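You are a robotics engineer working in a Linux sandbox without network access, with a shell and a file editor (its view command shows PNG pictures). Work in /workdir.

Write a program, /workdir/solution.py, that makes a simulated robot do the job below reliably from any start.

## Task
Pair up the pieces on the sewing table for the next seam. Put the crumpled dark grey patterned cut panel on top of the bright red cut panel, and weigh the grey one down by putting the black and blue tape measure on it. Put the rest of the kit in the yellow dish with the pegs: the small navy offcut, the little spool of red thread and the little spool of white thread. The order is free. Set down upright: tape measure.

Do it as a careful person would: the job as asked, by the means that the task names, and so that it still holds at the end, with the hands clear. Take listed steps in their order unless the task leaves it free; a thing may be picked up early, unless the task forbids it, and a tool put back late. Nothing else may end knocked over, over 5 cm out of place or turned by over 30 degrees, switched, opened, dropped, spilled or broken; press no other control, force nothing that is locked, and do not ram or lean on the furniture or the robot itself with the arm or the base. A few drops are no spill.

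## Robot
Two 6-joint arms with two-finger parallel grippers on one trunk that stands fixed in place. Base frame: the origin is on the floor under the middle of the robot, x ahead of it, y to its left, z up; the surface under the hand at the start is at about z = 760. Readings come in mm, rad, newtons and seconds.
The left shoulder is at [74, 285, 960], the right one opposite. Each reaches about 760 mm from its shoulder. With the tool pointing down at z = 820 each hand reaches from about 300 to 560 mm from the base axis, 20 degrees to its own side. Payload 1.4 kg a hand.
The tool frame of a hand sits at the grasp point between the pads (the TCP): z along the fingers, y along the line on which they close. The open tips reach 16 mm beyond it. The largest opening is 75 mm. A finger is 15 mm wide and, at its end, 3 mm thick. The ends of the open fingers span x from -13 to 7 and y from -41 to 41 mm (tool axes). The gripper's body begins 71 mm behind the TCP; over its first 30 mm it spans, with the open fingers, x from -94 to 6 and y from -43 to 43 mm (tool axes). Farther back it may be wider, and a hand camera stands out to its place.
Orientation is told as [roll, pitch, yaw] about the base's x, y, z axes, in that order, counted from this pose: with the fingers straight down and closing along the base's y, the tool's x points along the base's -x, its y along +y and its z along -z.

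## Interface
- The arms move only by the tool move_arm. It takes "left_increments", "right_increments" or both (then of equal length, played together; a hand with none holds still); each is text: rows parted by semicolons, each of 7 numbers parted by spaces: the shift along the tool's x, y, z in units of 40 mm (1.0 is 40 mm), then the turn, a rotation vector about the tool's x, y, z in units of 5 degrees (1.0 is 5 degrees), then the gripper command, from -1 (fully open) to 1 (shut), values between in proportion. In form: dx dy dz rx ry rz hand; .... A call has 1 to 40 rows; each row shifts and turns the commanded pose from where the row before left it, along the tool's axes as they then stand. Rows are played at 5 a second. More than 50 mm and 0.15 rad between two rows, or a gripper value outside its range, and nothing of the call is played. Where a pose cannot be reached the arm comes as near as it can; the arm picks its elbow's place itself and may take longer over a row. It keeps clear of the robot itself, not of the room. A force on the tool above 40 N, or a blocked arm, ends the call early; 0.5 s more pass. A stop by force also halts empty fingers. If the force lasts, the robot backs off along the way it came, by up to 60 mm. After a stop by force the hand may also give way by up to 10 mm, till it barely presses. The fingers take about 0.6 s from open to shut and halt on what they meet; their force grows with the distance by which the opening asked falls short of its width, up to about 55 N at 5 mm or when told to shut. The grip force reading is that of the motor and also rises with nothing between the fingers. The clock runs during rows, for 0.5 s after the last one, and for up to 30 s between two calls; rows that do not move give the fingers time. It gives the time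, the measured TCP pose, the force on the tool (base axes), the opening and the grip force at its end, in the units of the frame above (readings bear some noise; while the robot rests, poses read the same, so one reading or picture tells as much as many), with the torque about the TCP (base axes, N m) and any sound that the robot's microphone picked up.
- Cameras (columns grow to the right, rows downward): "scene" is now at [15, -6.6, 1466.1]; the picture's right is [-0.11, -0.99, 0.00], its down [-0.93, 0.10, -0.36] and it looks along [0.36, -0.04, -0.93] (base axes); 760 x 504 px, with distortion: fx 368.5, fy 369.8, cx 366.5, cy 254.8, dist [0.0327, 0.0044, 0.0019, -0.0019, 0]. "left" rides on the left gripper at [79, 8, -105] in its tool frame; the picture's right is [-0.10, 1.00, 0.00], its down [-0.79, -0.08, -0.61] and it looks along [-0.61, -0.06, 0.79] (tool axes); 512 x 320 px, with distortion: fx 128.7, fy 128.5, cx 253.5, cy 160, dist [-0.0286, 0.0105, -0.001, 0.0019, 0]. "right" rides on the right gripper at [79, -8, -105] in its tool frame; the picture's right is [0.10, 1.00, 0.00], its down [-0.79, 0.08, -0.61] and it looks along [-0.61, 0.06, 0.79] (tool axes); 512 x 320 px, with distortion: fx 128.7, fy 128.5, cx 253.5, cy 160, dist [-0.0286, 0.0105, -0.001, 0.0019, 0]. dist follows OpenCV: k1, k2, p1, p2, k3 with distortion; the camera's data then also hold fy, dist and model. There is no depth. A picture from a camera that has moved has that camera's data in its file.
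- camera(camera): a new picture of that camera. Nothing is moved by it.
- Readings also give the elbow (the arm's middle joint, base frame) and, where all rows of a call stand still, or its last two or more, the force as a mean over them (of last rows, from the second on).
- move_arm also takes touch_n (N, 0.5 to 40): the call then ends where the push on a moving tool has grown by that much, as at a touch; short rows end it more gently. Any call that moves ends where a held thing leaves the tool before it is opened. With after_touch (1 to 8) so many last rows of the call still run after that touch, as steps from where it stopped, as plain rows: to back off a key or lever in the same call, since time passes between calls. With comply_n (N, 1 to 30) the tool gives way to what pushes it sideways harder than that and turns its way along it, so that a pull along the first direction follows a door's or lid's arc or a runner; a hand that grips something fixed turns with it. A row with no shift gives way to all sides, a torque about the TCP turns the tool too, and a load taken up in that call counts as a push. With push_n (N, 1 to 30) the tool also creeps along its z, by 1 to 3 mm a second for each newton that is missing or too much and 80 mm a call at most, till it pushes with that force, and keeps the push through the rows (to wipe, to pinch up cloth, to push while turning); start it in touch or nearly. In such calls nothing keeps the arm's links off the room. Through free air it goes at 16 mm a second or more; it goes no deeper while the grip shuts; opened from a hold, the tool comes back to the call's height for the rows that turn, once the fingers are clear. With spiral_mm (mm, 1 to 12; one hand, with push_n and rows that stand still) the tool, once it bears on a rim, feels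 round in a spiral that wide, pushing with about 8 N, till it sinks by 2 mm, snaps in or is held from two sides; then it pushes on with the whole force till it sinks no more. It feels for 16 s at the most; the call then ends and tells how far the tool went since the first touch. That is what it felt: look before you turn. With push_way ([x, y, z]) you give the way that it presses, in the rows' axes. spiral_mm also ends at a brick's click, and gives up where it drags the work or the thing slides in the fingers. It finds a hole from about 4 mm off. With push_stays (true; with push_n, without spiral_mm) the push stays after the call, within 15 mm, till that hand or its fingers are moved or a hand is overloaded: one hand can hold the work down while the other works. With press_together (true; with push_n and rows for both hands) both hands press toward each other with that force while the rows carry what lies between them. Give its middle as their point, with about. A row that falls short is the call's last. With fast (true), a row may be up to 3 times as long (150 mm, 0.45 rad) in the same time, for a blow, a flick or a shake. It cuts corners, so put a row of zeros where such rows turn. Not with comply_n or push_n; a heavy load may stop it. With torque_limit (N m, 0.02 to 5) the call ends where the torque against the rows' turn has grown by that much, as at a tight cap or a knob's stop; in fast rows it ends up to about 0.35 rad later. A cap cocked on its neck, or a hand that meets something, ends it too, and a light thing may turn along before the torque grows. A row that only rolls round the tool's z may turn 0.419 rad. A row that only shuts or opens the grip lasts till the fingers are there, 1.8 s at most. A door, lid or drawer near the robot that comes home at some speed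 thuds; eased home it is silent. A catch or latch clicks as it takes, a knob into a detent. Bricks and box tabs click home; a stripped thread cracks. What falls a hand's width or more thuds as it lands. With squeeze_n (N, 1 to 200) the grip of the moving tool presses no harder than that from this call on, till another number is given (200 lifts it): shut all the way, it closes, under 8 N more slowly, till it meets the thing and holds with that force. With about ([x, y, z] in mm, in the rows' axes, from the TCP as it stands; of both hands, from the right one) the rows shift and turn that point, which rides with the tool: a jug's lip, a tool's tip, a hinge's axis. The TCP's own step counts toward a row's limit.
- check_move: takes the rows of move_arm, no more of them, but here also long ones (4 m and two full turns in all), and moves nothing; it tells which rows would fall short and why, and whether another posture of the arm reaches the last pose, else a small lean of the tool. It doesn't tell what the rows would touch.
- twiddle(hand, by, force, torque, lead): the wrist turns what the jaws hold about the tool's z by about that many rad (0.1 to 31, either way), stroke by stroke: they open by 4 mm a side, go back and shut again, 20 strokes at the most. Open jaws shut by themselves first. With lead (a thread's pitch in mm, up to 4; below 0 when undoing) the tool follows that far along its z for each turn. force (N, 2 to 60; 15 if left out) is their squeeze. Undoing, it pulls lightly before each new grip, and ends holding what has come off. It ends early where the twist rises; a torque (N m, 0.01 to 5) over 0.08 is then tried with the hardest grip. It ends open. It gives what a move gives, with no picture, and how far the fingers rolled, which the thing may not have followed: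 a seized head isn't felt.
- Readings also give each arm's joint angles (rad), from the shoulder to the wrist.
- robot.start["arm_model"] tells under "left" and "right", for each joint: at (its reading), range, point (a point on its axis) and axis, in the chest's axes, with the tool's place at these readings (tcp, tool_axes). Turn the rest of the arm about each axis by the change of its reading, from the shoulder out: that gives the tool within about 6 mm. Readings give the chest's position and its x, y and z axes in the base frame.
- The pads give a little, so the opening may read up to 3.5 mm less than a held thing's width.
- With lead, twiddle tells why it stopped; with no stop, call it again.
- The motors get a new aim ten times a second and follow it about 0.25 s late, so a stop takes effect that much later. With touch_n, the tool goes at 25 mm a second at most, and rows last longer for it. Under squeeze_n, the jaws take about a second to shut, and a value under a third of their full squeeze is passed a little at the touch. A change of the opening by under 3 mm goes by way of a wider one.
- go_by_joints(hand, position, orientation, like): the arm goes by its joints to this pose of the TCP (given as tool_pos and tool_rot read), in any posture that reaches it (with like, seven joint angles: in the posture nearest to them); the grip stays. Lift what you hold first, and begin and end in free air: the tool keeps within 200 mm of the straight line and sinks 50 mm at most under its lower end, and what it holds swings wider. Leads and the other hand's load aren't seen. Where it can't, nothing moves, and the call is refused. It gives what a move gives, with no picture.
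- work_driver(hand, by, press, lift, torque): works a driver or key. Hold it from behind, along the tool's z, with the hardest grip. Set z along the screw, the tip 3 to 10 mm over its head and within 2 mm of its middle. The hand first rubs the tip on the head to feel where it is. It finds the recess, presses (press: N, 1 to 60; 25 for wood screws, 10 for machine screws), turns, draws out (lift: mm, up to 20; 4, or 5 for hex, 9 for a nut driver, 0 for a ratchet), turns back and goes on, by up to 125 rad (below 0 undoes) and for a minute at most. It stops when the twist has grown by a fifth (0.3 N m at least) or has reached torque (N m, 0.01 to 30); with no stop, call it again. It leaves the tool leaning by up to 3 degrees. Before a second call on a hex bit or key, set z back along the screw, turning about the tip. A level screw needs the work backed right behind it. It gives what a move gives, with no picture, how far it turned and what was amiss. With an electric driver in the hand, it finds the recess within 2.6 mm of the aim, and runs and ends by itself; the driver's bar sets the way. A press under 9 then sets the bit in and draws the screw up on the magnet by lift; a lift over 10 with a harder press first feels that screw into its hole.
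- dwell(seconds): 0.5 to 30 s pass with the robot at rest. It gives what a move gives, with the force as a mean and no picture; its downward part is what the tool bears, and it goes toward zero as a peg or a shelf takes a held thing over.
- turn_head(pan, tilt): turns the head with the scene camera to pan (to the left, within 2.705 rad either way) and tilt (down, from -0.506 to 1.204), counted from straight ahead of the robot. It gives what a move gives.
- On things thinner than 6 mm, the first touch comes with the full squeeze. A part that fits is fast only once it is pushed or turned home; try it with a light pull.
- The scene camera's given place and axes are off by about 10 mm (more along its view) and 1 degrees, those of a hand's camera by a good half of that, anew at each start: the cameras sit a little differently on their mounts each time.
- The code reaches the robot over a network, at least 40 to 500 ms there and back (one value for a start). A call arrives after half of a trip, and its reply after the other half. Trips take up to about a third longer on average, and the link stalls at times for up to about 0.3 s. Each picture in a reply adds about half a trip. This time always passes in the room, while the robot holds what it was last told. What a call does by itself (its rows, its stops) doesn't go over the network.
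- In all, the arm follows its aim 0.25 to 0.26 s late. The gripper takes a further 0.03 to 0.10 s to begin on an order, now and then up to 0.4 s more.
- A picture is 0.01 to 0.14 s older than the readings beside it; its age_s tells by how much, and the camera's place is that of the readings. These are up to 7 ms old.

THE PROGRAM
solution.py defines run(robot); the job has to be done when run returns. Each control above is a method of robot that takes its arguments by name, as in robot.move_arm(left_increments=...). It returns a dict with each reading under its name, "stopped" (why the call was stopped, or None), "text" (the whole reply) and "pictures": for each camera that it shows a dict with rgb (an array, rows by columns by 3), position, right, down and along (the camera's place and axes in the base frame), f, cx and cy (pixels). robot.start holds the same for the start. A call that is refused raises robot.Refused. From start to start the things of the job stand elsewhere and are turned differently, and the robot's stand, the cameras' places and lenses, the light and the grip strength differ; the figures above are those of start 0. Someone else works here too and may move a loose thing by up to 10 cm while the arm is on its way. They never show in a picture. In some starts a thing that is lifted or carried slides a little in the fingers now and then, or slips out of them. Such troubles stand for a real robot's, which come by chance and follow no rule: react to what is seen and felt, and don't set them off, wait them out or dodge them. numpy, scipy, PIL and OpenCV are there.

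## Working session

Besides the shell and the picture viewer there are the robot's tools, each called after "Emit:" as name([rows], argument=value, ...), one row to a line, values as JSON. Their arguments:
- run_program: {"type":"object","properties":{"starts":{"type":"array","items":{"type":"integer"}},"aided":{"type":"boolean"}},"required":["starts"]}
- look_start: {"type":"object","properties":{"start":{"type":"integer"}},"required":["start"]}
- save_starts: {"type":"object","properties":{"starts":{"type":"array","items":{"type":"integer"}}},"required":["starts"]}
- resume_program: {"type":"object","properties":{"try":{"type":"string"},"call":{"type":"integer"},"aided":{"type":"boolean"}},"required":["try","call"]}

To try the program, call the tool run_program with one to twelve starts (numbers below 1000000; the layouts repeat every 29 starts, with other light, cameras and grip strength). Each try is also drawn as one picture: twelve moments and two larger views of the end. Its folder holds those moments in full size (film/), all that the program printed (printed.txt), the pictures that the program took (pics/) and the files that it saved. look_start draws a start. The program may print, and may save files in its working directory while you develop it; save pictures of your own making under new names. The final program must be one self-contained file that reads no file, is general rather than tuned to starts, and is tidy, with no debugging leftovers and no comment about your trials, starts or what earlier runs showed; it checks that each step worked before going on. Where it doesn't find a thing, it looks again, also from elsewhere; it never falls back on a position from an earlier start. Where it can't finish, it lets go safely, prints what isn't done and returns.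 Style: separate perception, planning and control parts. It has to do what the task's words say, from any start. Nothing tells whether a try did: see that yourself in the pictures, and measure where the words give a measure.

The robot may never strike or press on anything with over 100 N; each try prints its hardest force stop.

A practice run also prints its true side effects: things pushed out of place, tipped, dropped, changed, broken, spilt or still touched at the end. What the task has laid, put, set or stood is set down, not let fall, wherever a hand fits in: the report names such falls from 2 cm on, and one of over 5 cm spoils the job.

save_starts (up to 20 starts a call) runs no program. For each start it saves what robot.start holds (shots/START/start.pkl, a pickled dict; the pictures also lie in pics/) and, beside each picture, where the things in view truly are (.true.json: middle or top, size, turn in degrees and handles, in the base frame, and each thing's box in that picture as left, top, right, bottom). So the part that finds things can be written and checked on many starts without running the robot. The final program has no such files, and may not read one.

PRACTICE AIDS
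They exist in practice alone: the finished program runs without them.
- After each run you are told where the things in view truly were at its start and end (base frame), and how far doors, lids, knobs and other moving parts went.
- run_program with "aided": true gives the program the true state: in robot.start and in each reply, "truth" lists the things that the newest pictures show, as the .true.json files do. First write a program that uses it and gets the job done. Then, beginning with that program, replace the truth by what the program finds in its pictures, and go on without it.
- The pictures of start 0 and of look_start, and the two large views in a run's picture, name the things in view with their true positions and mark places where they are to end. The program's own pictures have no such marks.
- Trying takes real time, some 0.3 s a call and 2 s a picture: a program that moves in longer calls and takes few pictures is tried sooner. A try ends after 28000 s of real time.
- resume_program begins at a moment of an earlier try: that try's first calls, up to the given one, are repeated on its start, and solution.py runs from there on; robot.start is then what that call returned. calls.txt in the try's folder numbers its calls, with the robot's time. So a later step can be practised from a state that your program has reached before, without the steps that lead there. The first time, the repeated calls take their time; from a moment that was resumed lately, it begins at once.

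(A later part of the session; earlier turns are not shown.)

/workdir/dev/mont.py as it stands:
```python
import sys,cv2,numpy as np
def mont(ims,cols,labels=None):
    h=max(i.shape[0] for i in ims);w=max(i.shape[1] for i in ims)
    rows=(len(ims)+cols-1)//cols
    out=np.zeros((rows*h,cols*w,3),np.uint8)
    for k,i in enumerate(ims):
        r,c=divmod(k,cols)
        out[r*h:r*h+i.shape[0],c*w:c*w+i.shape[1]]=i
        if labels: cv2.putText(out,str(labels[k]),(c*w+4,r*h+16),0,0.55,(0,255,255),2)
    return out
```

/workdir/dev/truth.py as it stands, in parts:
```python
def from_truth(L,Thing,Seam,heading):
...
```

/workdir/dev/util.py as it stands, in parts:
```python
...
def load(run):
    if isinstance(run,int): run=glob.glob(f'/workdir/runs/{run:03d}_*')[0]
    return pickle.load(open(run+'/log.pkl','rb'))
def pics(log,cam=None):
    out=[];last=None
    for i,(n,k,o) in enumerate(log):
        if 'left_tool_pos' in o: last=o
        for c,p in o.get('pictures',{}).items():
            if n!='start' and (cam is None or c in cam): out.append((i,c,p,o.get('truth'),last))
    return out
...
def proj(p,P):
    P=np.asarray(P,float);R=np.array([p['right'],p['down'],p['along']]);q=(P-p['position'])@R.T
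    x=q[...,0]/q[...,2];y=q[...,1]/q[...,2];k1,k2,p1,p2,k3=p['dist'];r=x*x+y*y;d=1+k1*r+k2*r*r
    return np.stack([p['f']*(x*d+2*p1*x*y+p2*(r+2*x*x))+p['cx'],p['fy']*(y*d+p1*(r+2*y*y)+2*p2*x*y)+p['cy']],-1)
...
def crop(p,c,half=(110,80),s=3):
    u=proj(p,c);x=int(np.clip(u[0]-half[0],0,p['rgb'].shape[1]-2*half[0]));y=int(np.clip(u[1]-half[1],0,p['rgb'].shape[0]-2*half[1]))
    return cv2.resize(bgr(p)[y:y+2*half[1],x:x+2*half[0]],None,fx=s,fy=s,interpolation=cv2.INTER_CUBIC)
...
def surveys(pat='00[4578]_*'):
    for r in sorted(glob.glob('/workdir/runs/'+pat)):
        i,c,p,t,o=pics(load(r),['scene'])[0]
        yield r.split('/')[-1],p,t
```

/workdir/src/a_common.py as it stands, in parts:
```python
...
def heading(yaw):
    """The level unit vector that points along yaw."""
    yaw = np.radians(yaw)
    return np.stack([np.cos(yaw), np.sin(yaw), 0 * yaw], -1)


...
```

View /workdir/view/a.png

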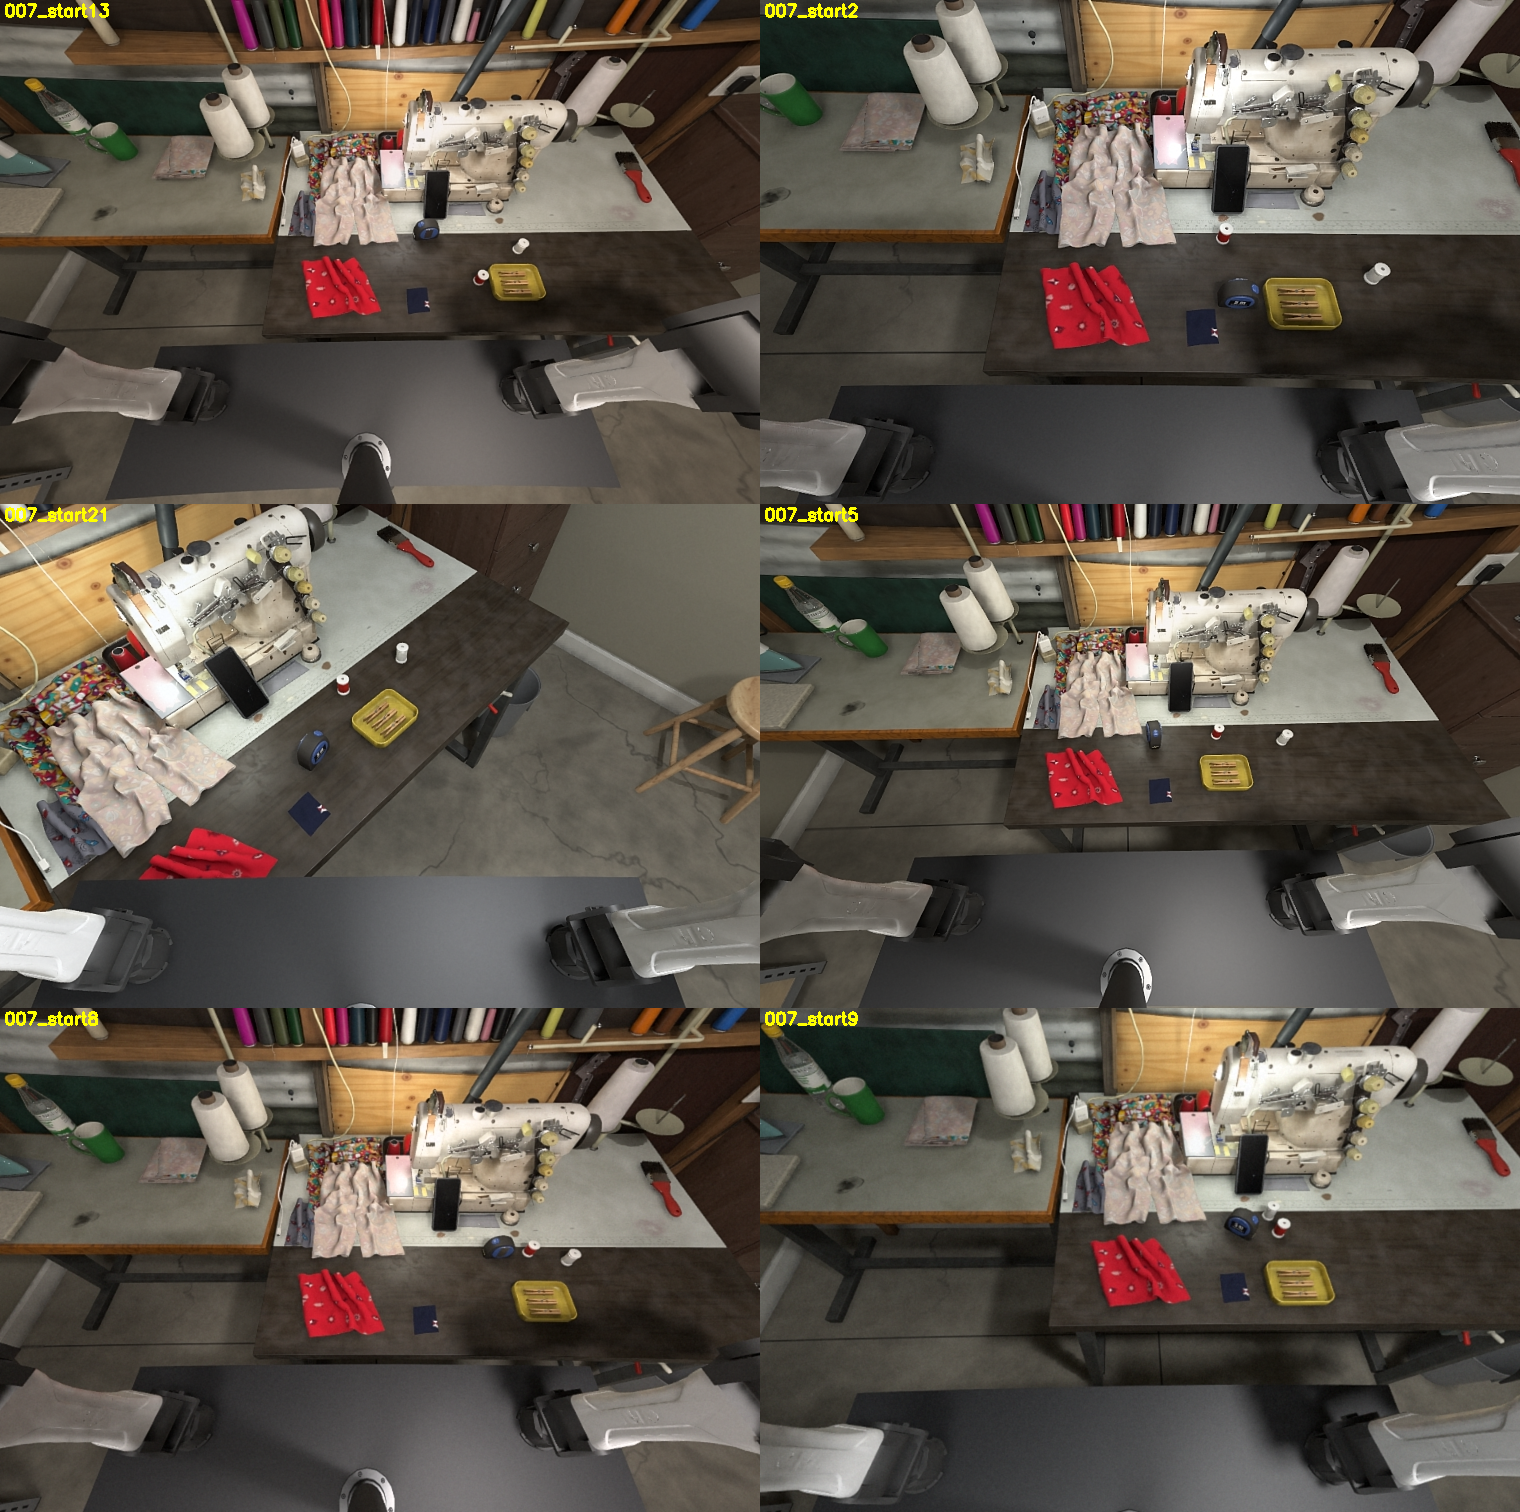

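```bash
cd /workdir && python -c "
from dev.util import *
for r in sorted(glob.glob('runs/007_*')):
    L=load(r);first={}
    for i,c,p,t,o in pics(L):
        for x in t:
            n=x['name']
            if n in ('tape measure','peg dish','navy offcut','grey cut panel','red cut panel'):
                if n in first and np.linalg.norm(np.array(x['centre'])-first[n])>5: print(r,i,L[i][1].get('tag'),n,first[n],x['centre'])
                first[n]=x['centre']
    sp={tuple(x['centre']) for i,c,p,t,o in pics(L) for x in t if 'spool' in x['name']}
    print(r,sp)
import dev.S as S
from dev.truth import from_truth
for n,p,t in surveys():
    T,seam=from_truth(t,S.Thing,S.Seam,S.heading)
    al=np.cross(seam.normal,[0,0,1]);c=T['red'].centre.copy();c[2]=760
    def med(P):
        u=proj(p,P).round().astype(int);return np.median(p['rgb'][u[:,1].clip(0,503),u[:,0].clip(0,759)],0)
    b=med(np.array([c+al*a+seam.normal*d for a in range(150,800,10) for d in range(-60,150,10)]))
    w=med(np.array([c+al*a+seam.normal*d for a in range(650,900,10) for d in range(200,300,10)]))
    print(n,b,w,(np.log(b+8)-np.log(b[1]+8)).round(2).tolist(),(np.log(w+8)-np.log(w[1]+8)).round(2).tolist(),round(p['f']))
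ims=[];lab=[]
for n,p,t in surveys():
    T,seam=from_truth(t,S.Thing,S.Seam,S.heading)
    ims.append(crop(p,T['tape'].centre,(32,28),6));lab.append(n[4:]+' %d'%T['tape'].yaw)
cv2.imwrite('view/a.png',np.uint8(255*(mont(ims,4,lab)/255)**.7))
"
```

```text
runs/007_start13 {(443.0, -453.0, 781.0), (345.0, -318.0, 781.0)}
runs/007_start2 {(397.0, -495.0, 781.0), (489.0, -206.0, 781.0)}
runs/007_start21 {(613.0, 43.0, 781.0), (711.0, -97.0, 781.0)}
runs/007_start5 {(515.0, -273.0, 781.0), (490.0, -459.0, 781.0)}
runs/007_start8 {(484.0, -445.0, 781.0), (457.0, -541.0, 781.0)}
runs/007_start9 {(588.0, -361.0, 781.0), (536.0, -374.0, 781.0)}Traceback (most recent call last):
  File "<string>", line 16, in <module>
    T,seam=from_truth(t,S.Thing,S.Seam,S.heading)
           ~~~~~~~~~~^^^^^^^^^^^^^^^^^^^^^^^^^^^^
  File "/workdir/dev/truth.py", line 4, in from_truth
    n=t['name'];c=np.array(t['centre'])
                  ^^
NameError: name 'np' is not defined. Did you mean: 'n'?
```

View /workdir/view/a.png

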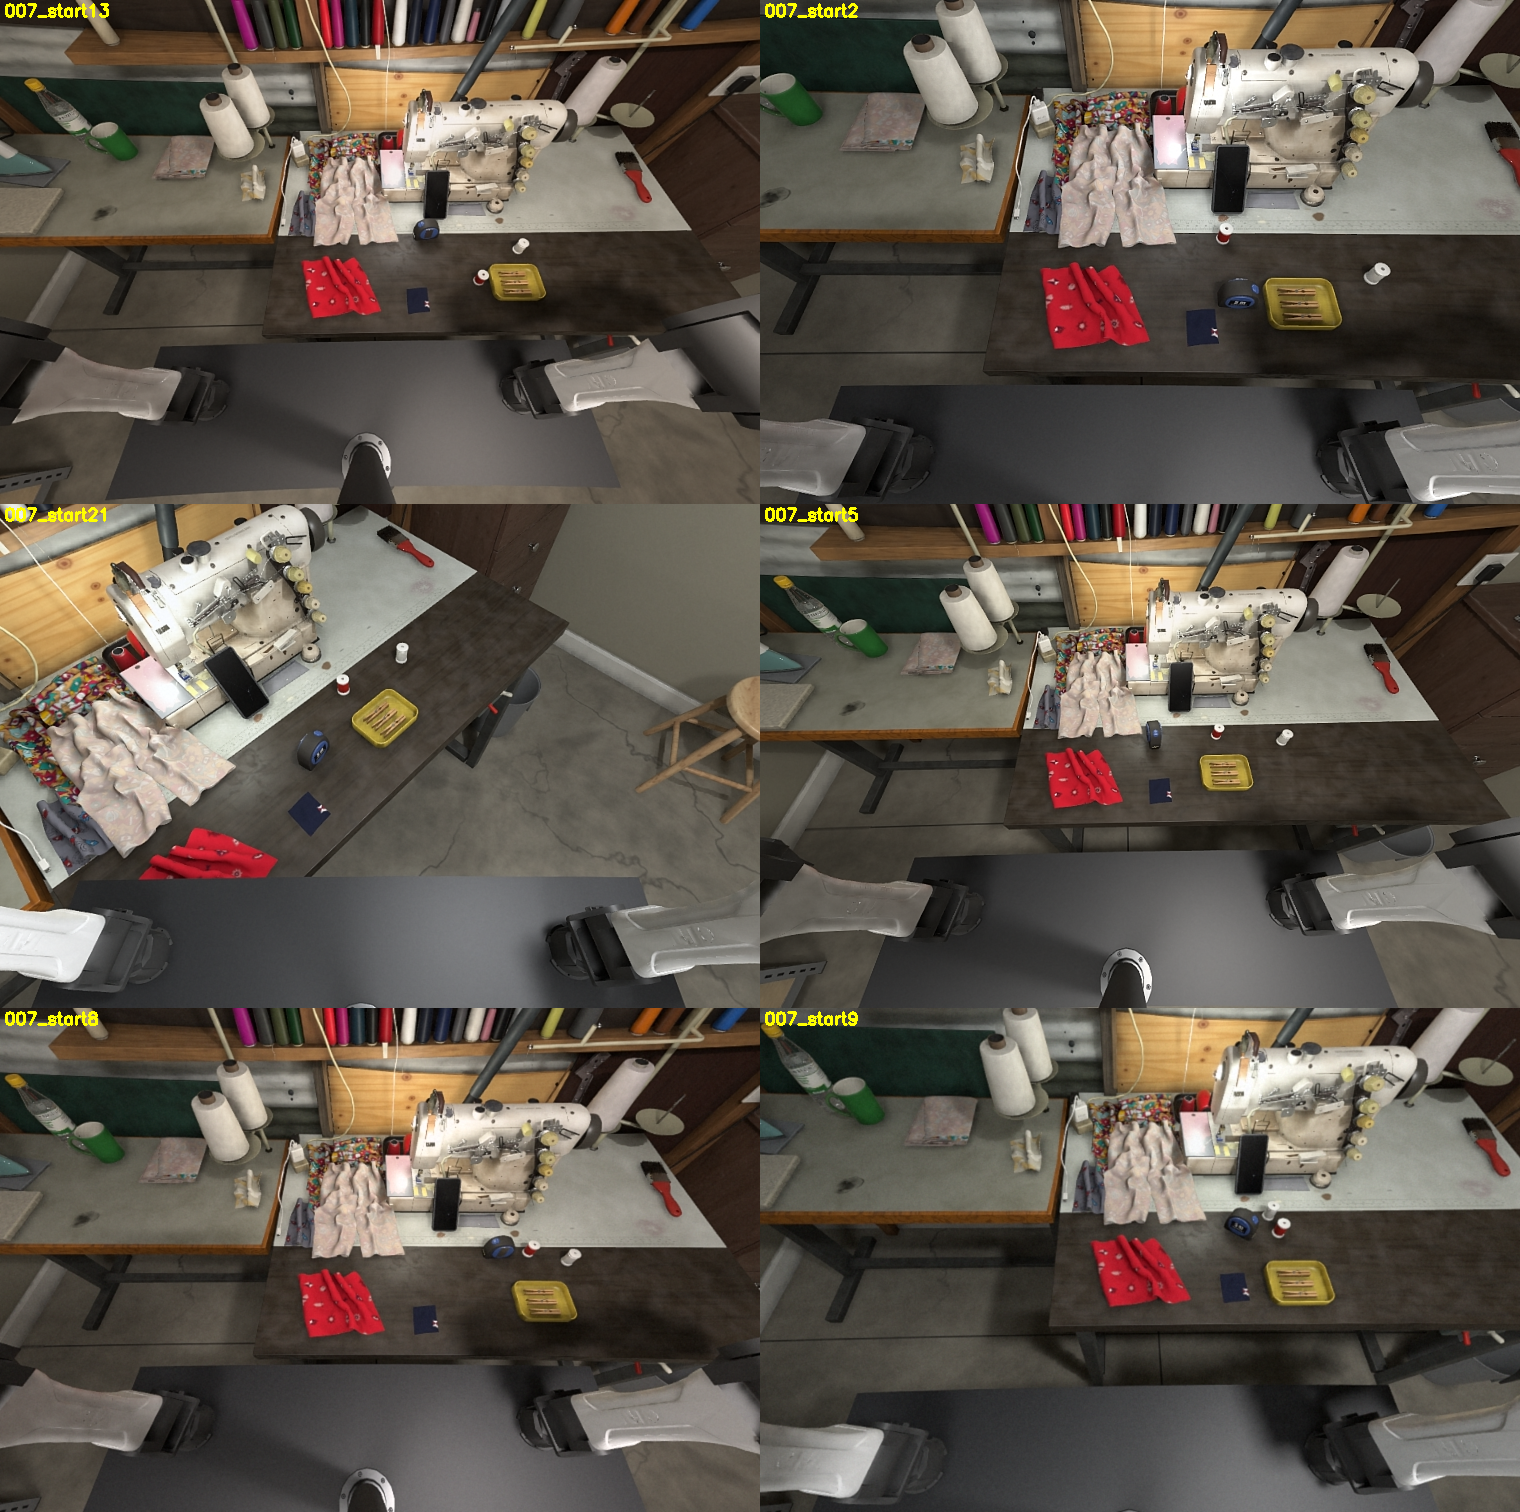

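```bash
cd /workdir && rm view/a.png; python -c "
from dev.util import *
import dev.S as S
from dev.layouts import from_truth
for n,p,t in surveys():
    T,seam=from_truth(t,S.Thing,S.Seam,S.heading)
    al=np.cross(seam.normal,[0,0,1]);c=T['red'].centre.copy();c[2]=760
    def med(P):
        u=proj(p,P).round().astype(int);return np.median(p['rgb'][u[:,1].clip(0,503),u[:,0].clip(0,759)],0)
    b=med(np.array([c+al*a+seam.normal*d for a in range(150,800,10) for d in range(-60,150,10)]))
    w=med(np.array([c+al*a+seam.normal*d for a in range(650,900,10) for d in range(200,300,10)]))
    print(n,b,w,(np.log(b+8)-np.log(b[1]+8)).round(2).tolist(),(np.log(w+8)-np.log(w[1]+8)).round(2).tolist(),round(p['f']))
ims=[];lab=[]
for n,p,t in surveys():
    T,seam=from_truth(t,S.Thing,S.Seam,S.heading)
    ims.append(crop(p,T['tape'].centre,(30,25),5));lab.append(n[4:]+' %d'%T['tape'].yaw)
cv2.imwrite('view/a.png',np.uint8(255*(mont(ims,4,lab)/255)**.7))
"
```

```text
004_start0 [55. 47. 37.] [154. 152. 141.] [0.14, 0.0, -0.2] [0.01, 0.0, -0.07] 368
005_start1 [49. 44. 36.] [138. 141. 130.] [0.09, 0.0, -0.17] [-0.02, 0.0, -0.08] 386
007_start13 [61. 50. 40.] [160. 154. 140.] [0.17, 0.0, -0.19] [0.04, 0.0, -0.09] 285
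007_start2 [57. 50. 42.] [150.5 151.  143. ] [0.11, 0.0, -0.15] [-0.0, 0.0, -0.05] 387
007_start21 [69. 62. 53.] [166. 169. 160.] [0.1, 0.0, -0.14] [-0.02, 0.0, -0.05] 389
007_start5 [68. 59. 50.] [164.5 164.  152. ] [0.13, 0.0, -0.14] [0.0, 0.0, -0.07] 286
007_start8 [62. 53. 43.] [160. 156. 145.] [0.14, 0.0, -0.18] [0.02, 0.0, -0.07] 306
007_start9 [60. 53. 45.] [159.  160.5 151.5] [0.11, 0.0, -0.14] [-0.01, 0.0, -0.05] 356
008_start3 [62. 58. 50.] [162. 172. 164.] [0.06, 0.0, -0.13] [-0.06, 0.0, -0.05] 283
008_start4 [62. 52. 43.] [163. 159. 146.] [0.15, 0.0, -0.16] [0.02, 0.0, -0.08] 361
008_start6 [56. 48. 38.] [147.  146.5 137. ] [0.13, 0.0, -0.2] [0.0, 0.0, -0.06] 304
```

View /workdir/view/a.png

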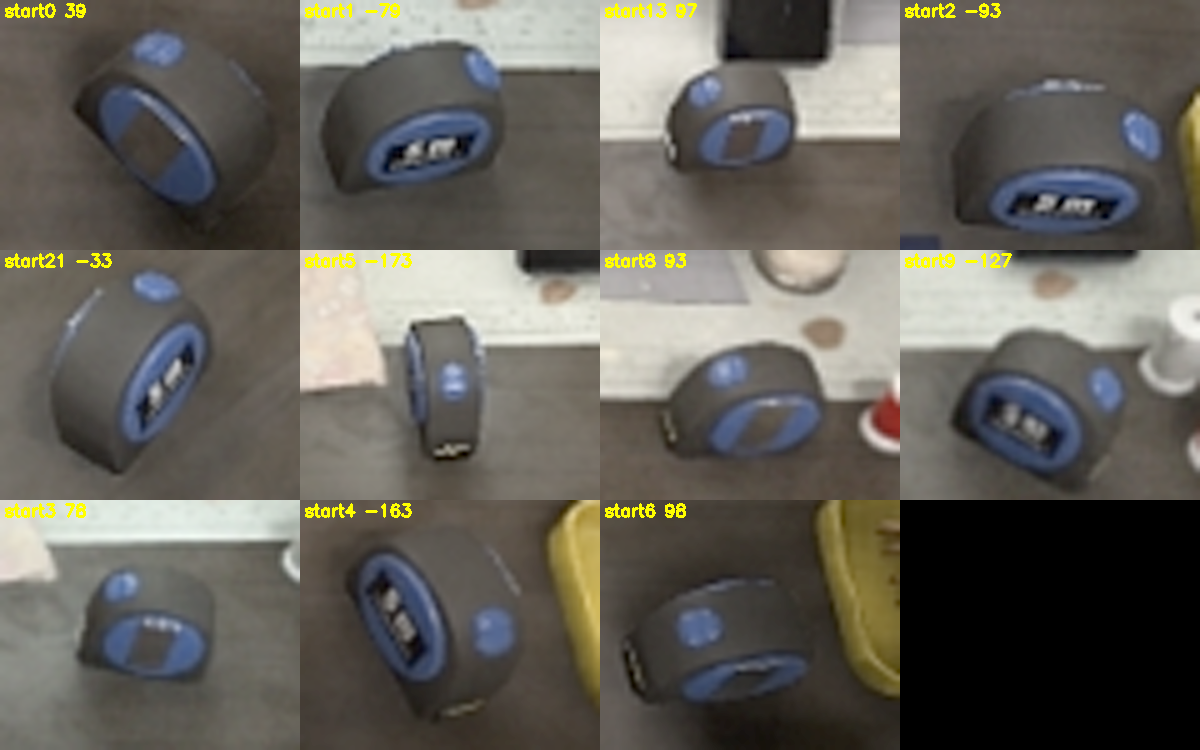

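```bash
cd /workdir && rm view/a.png; cat >> dev/util.py <<'E'
def tagged(tag,pat='007_*'):
    for r in sorted(glob.glob('/workdir/runs/'+pat)):
        L=load(r)
        for i,c,p,t,o in pics(L):
            if L[i][1].get('tag','').startswith(tag): yield r.split('/')[-1],L[i][1]['tag'],c,p,t,o,pics(L,['scene'])[0][3]
E
python -c "
from dev.util import *
import dev.S as S
from dev.layouts import from_truth
ims=[];lab=[]
for nm in ('white spool','red spool','tape'):
  for h in (90,45):
    for r,tag,c,p,t,o,t0 in tagged(f'{nm} {h}'):
        T,seam=from_truth(t0,S.Thing,S.Seam,S.heading)
        ims.append(crop(p,T[nm].centre,(40,30),3));lab.append(r[9:]+' '+str(h))
cv2.imwrite('view/a.png',np.uint8(255*(mont(ims,6,lab)/255)**.7))
"
```

```text
(no output)
```

View /workdir/view/a.png

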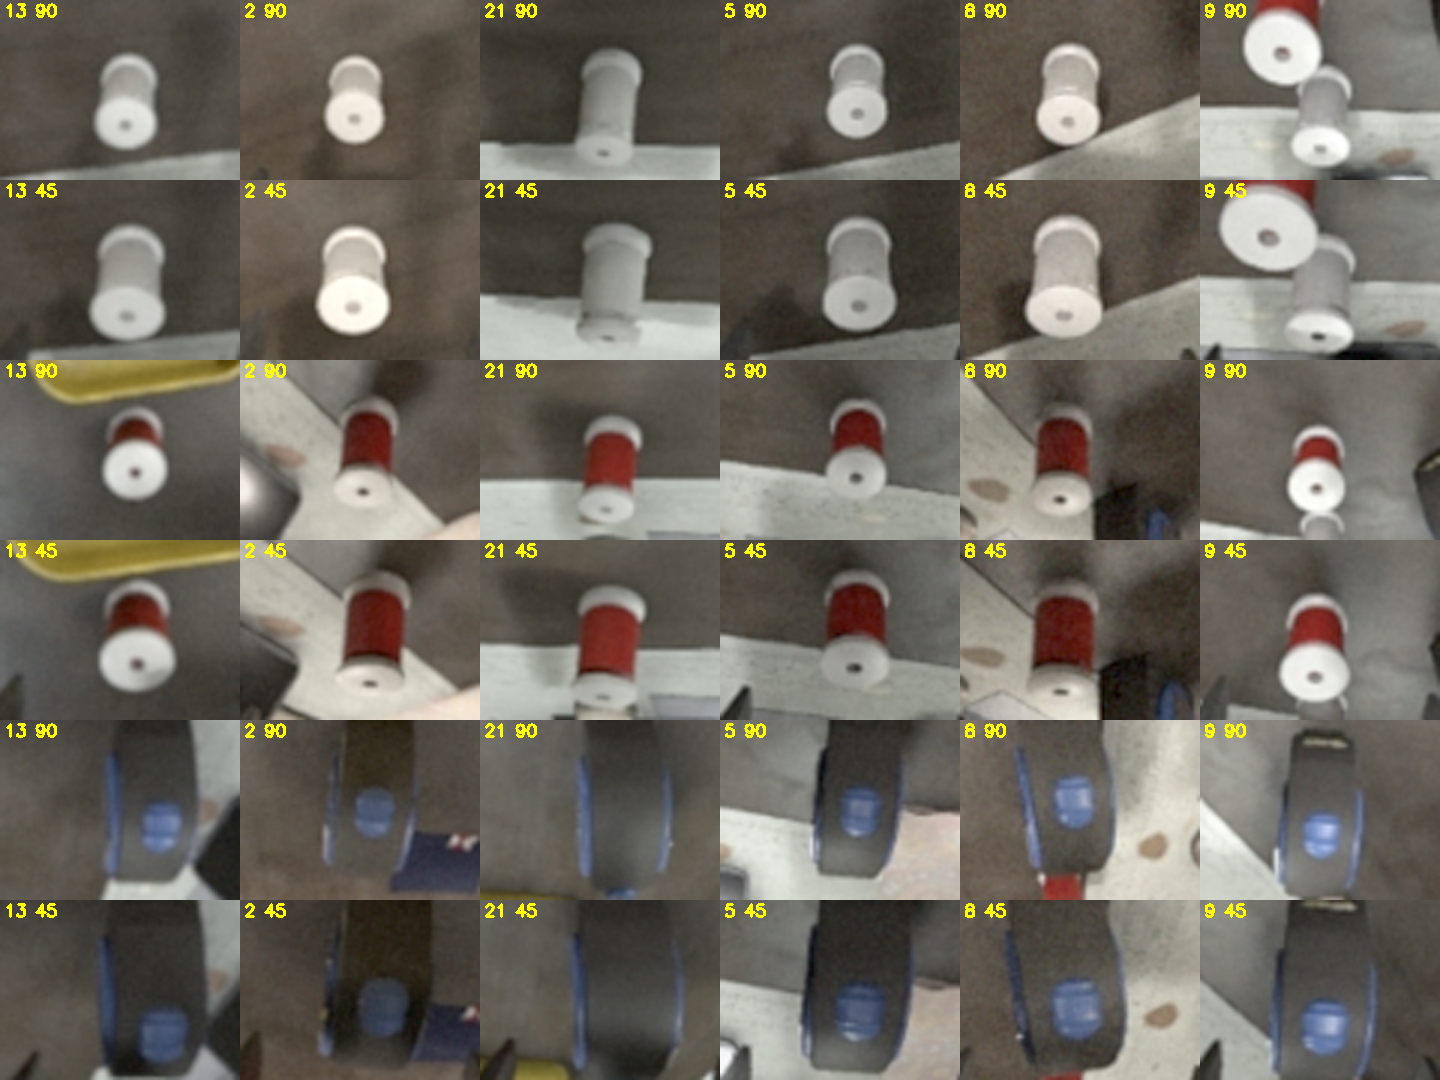

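```bash
cd /workdir && rm view/a.png; python -c "
from dev.util import *
import dev.S as S
from dev.layouts import from_truth
np.set_printoptions(precision=2)
def st(p,P):
    u=proj(p,P).round().astype(int);h,w=p['rgb'].shape[:2]
    im=cv2.GaussianBlur(p['rgb'].astype(np.float32),(0,0),.8)
    v=im[u[:,1].clip(0,h-1),u[:,0].clip(0,w-1)];l=np.log(v+8)
    f=np.stack([v.mean(1),l[:,0]-l[:,1],l[:,2]-l[:,1]],1)
    q=np.percentile(f,[20,50,80],axis=0)
    return 'L %3d %3d %3d RG %5.2f %5.2f %5.2f BG %5.2f %5.2f %5.2f'%tuple(q.T.ravel())
def patch(t,a,b,z,o=(0,0)): return np.array([[*(t.centre+(x+o[0])*S.heading(t.yaw)+(y+o[1])*S.heading(t.yaw+90))[:2],z] for x in np.linspace(-a,a,15) for y in np.linspace(-b,b,15)])
ims=[]
for nm,args in (('offcut',(15,12,762)),('grey',(25,14,765,(-35,15))),('dish',(50,35,770))):
    for r,tag,c,p,t,o,t0 in tagged(nm+' 90'):
        T,seam=from_truth(t0,S.Thing,S.Seam,S.heading)
        s=[x for x in surveys(r)][0][1]
        print(nm,r[9:].ljust(2),st(p,patch(T[nm],*args)),'|',st(s,patch(T[nm],*args)))
        ims.append(bgr(p)[:220,130:380])
cv2.imwrite('view/a.png',np.uint8(255*(mont(ims,6)/255)**.7))
"
```

```text
offcut 13 L  13  14  16 RG -0.11 -0.09 -0.07 BG  0.34  0.36  0.39 | L  39  39  41 RG -0.02 -0.02  0.04 BG  0.27  0.30  0.31
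offcut 2  L  28  29  30 RG -0.04 -0.02 -0.01 BG  0.28  0.30  0.31 | L  33  35  36 RG -0.08 -0.07 -0.06 BG  0.34  0.35  0.36
offcut 21 L  42  43  44 RG -0.12 -0.11 -0.09 BG  0.33  0.35  0.36 | L  41  42  43 RG -0.09 -0.08 -0.07 BG  0.34  0.35  0.36
offcut 5  L  13  15  17 RG -0.10 -0.07 -0.05 BG  0.34  0.36  0.39 | L  40  41  41 RG -0.06 -0.06 -0.04 BG  0.32  0.33  0.33
offcut 8  L  18  19  23 RG -0.05 -0.03 -0.01 BG  0.29  0.32  0.34 | L  36  37  38 RG -0.05 -0.04 -0.03 BG  0.31  0.32  0.34
offcut 9  L  37  38  39 RG -0.09 -0.08 -0.06 BG  0.33  0.35  0.36 | L  36  38  38 RG -0.09 -0.07 -0.06 BG  0.33  0.34  0.35
grey 13 L  32  54  72 RG  0.02  0.03  0.07 BG  0.05  0.06  0.08 | L  68  84  99 RG  0.02  0.06  0.11 BG  0.05  0.06  0.07
grey 2  L  39  63  80 RG -0.01  0.01  0.06 BG  0.04  0.05  0.06 | L  55  72  88 RG  0.01  0.02  0.11 BG  0.08  0.09  0.10
grey 21 L  54  73  99 RG  0.04  0.05  0.13 BG  0.04  0.04  0.06 | L  65  83 101 RG -0.00  0.00  0.01 BG  0.07  0.07  0.08
grey 5  L  32  54  72 RG -0.02 -0.00  0.05 BG  0.05  0.07  0.08 | L  70  83  96 RG  0.01  0.03  0.11 BG  0.05  0.06  0.07
grey 8  L  36  59  81 RG -0.00  0.01  0.06 BG  0.07  0.08  0.10 | L  65  77  90 RG  0.04  0.06  0.15 BG  0.05  0.06  0.07
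grey 9  L  33  57  86 RG  0.03  0.05  0.17 BG  0.05  0.07  0.08 | L  49  67  85 RG -0.00  0.02  0.11 BG  0.07  0.08  0.09
dish 13 L  78  94 112 RG  0.13  0.15  0.20 BG -0.80 -0.66 -0.43 | L  71  95 111 RG  0.18  0.21  0.26 BG -0.87 -0.76 -0.52
dish 2  L  68  97 129 RG  0.18  0.21  0.26 BG -0.83 -0.72 -0.46 | L  67  97 112 RG  0.14  0.17  0.22 BG -0.82 -0.66 -0.50
dish 21 L  94 116 140 RG  0.10  0.13  0.19 BG -0.81 -0.69 -0.42 | L  99 123 136 RG  0.12  0.14  0.19 BG -0.81 -0.71 -0.48
dish 5  L  50  73 105 RG  0.12  0.16  0.23 BG -0.80 -0.60 -0.40 | L 101 122 137 RG  0.14  0.18  0.22 BG -0.81 -0.67 -0.49
dish 8  L  93 110 124 RG  0.17  0.19  0.25 BG -0.79 -0.66 -0.45 | L  94 110 120 RG  0.17  0.19  0.24 BG -0.83 -0.70 -0.47
dish 9  L 106 125 138 RG  0.12  0.14  0.20 BG -0.75 -0.66 -0.42 | L 101 117 130 RG  0.13  0.16  0.21 BG -0.80 -0.64 -0.46
```

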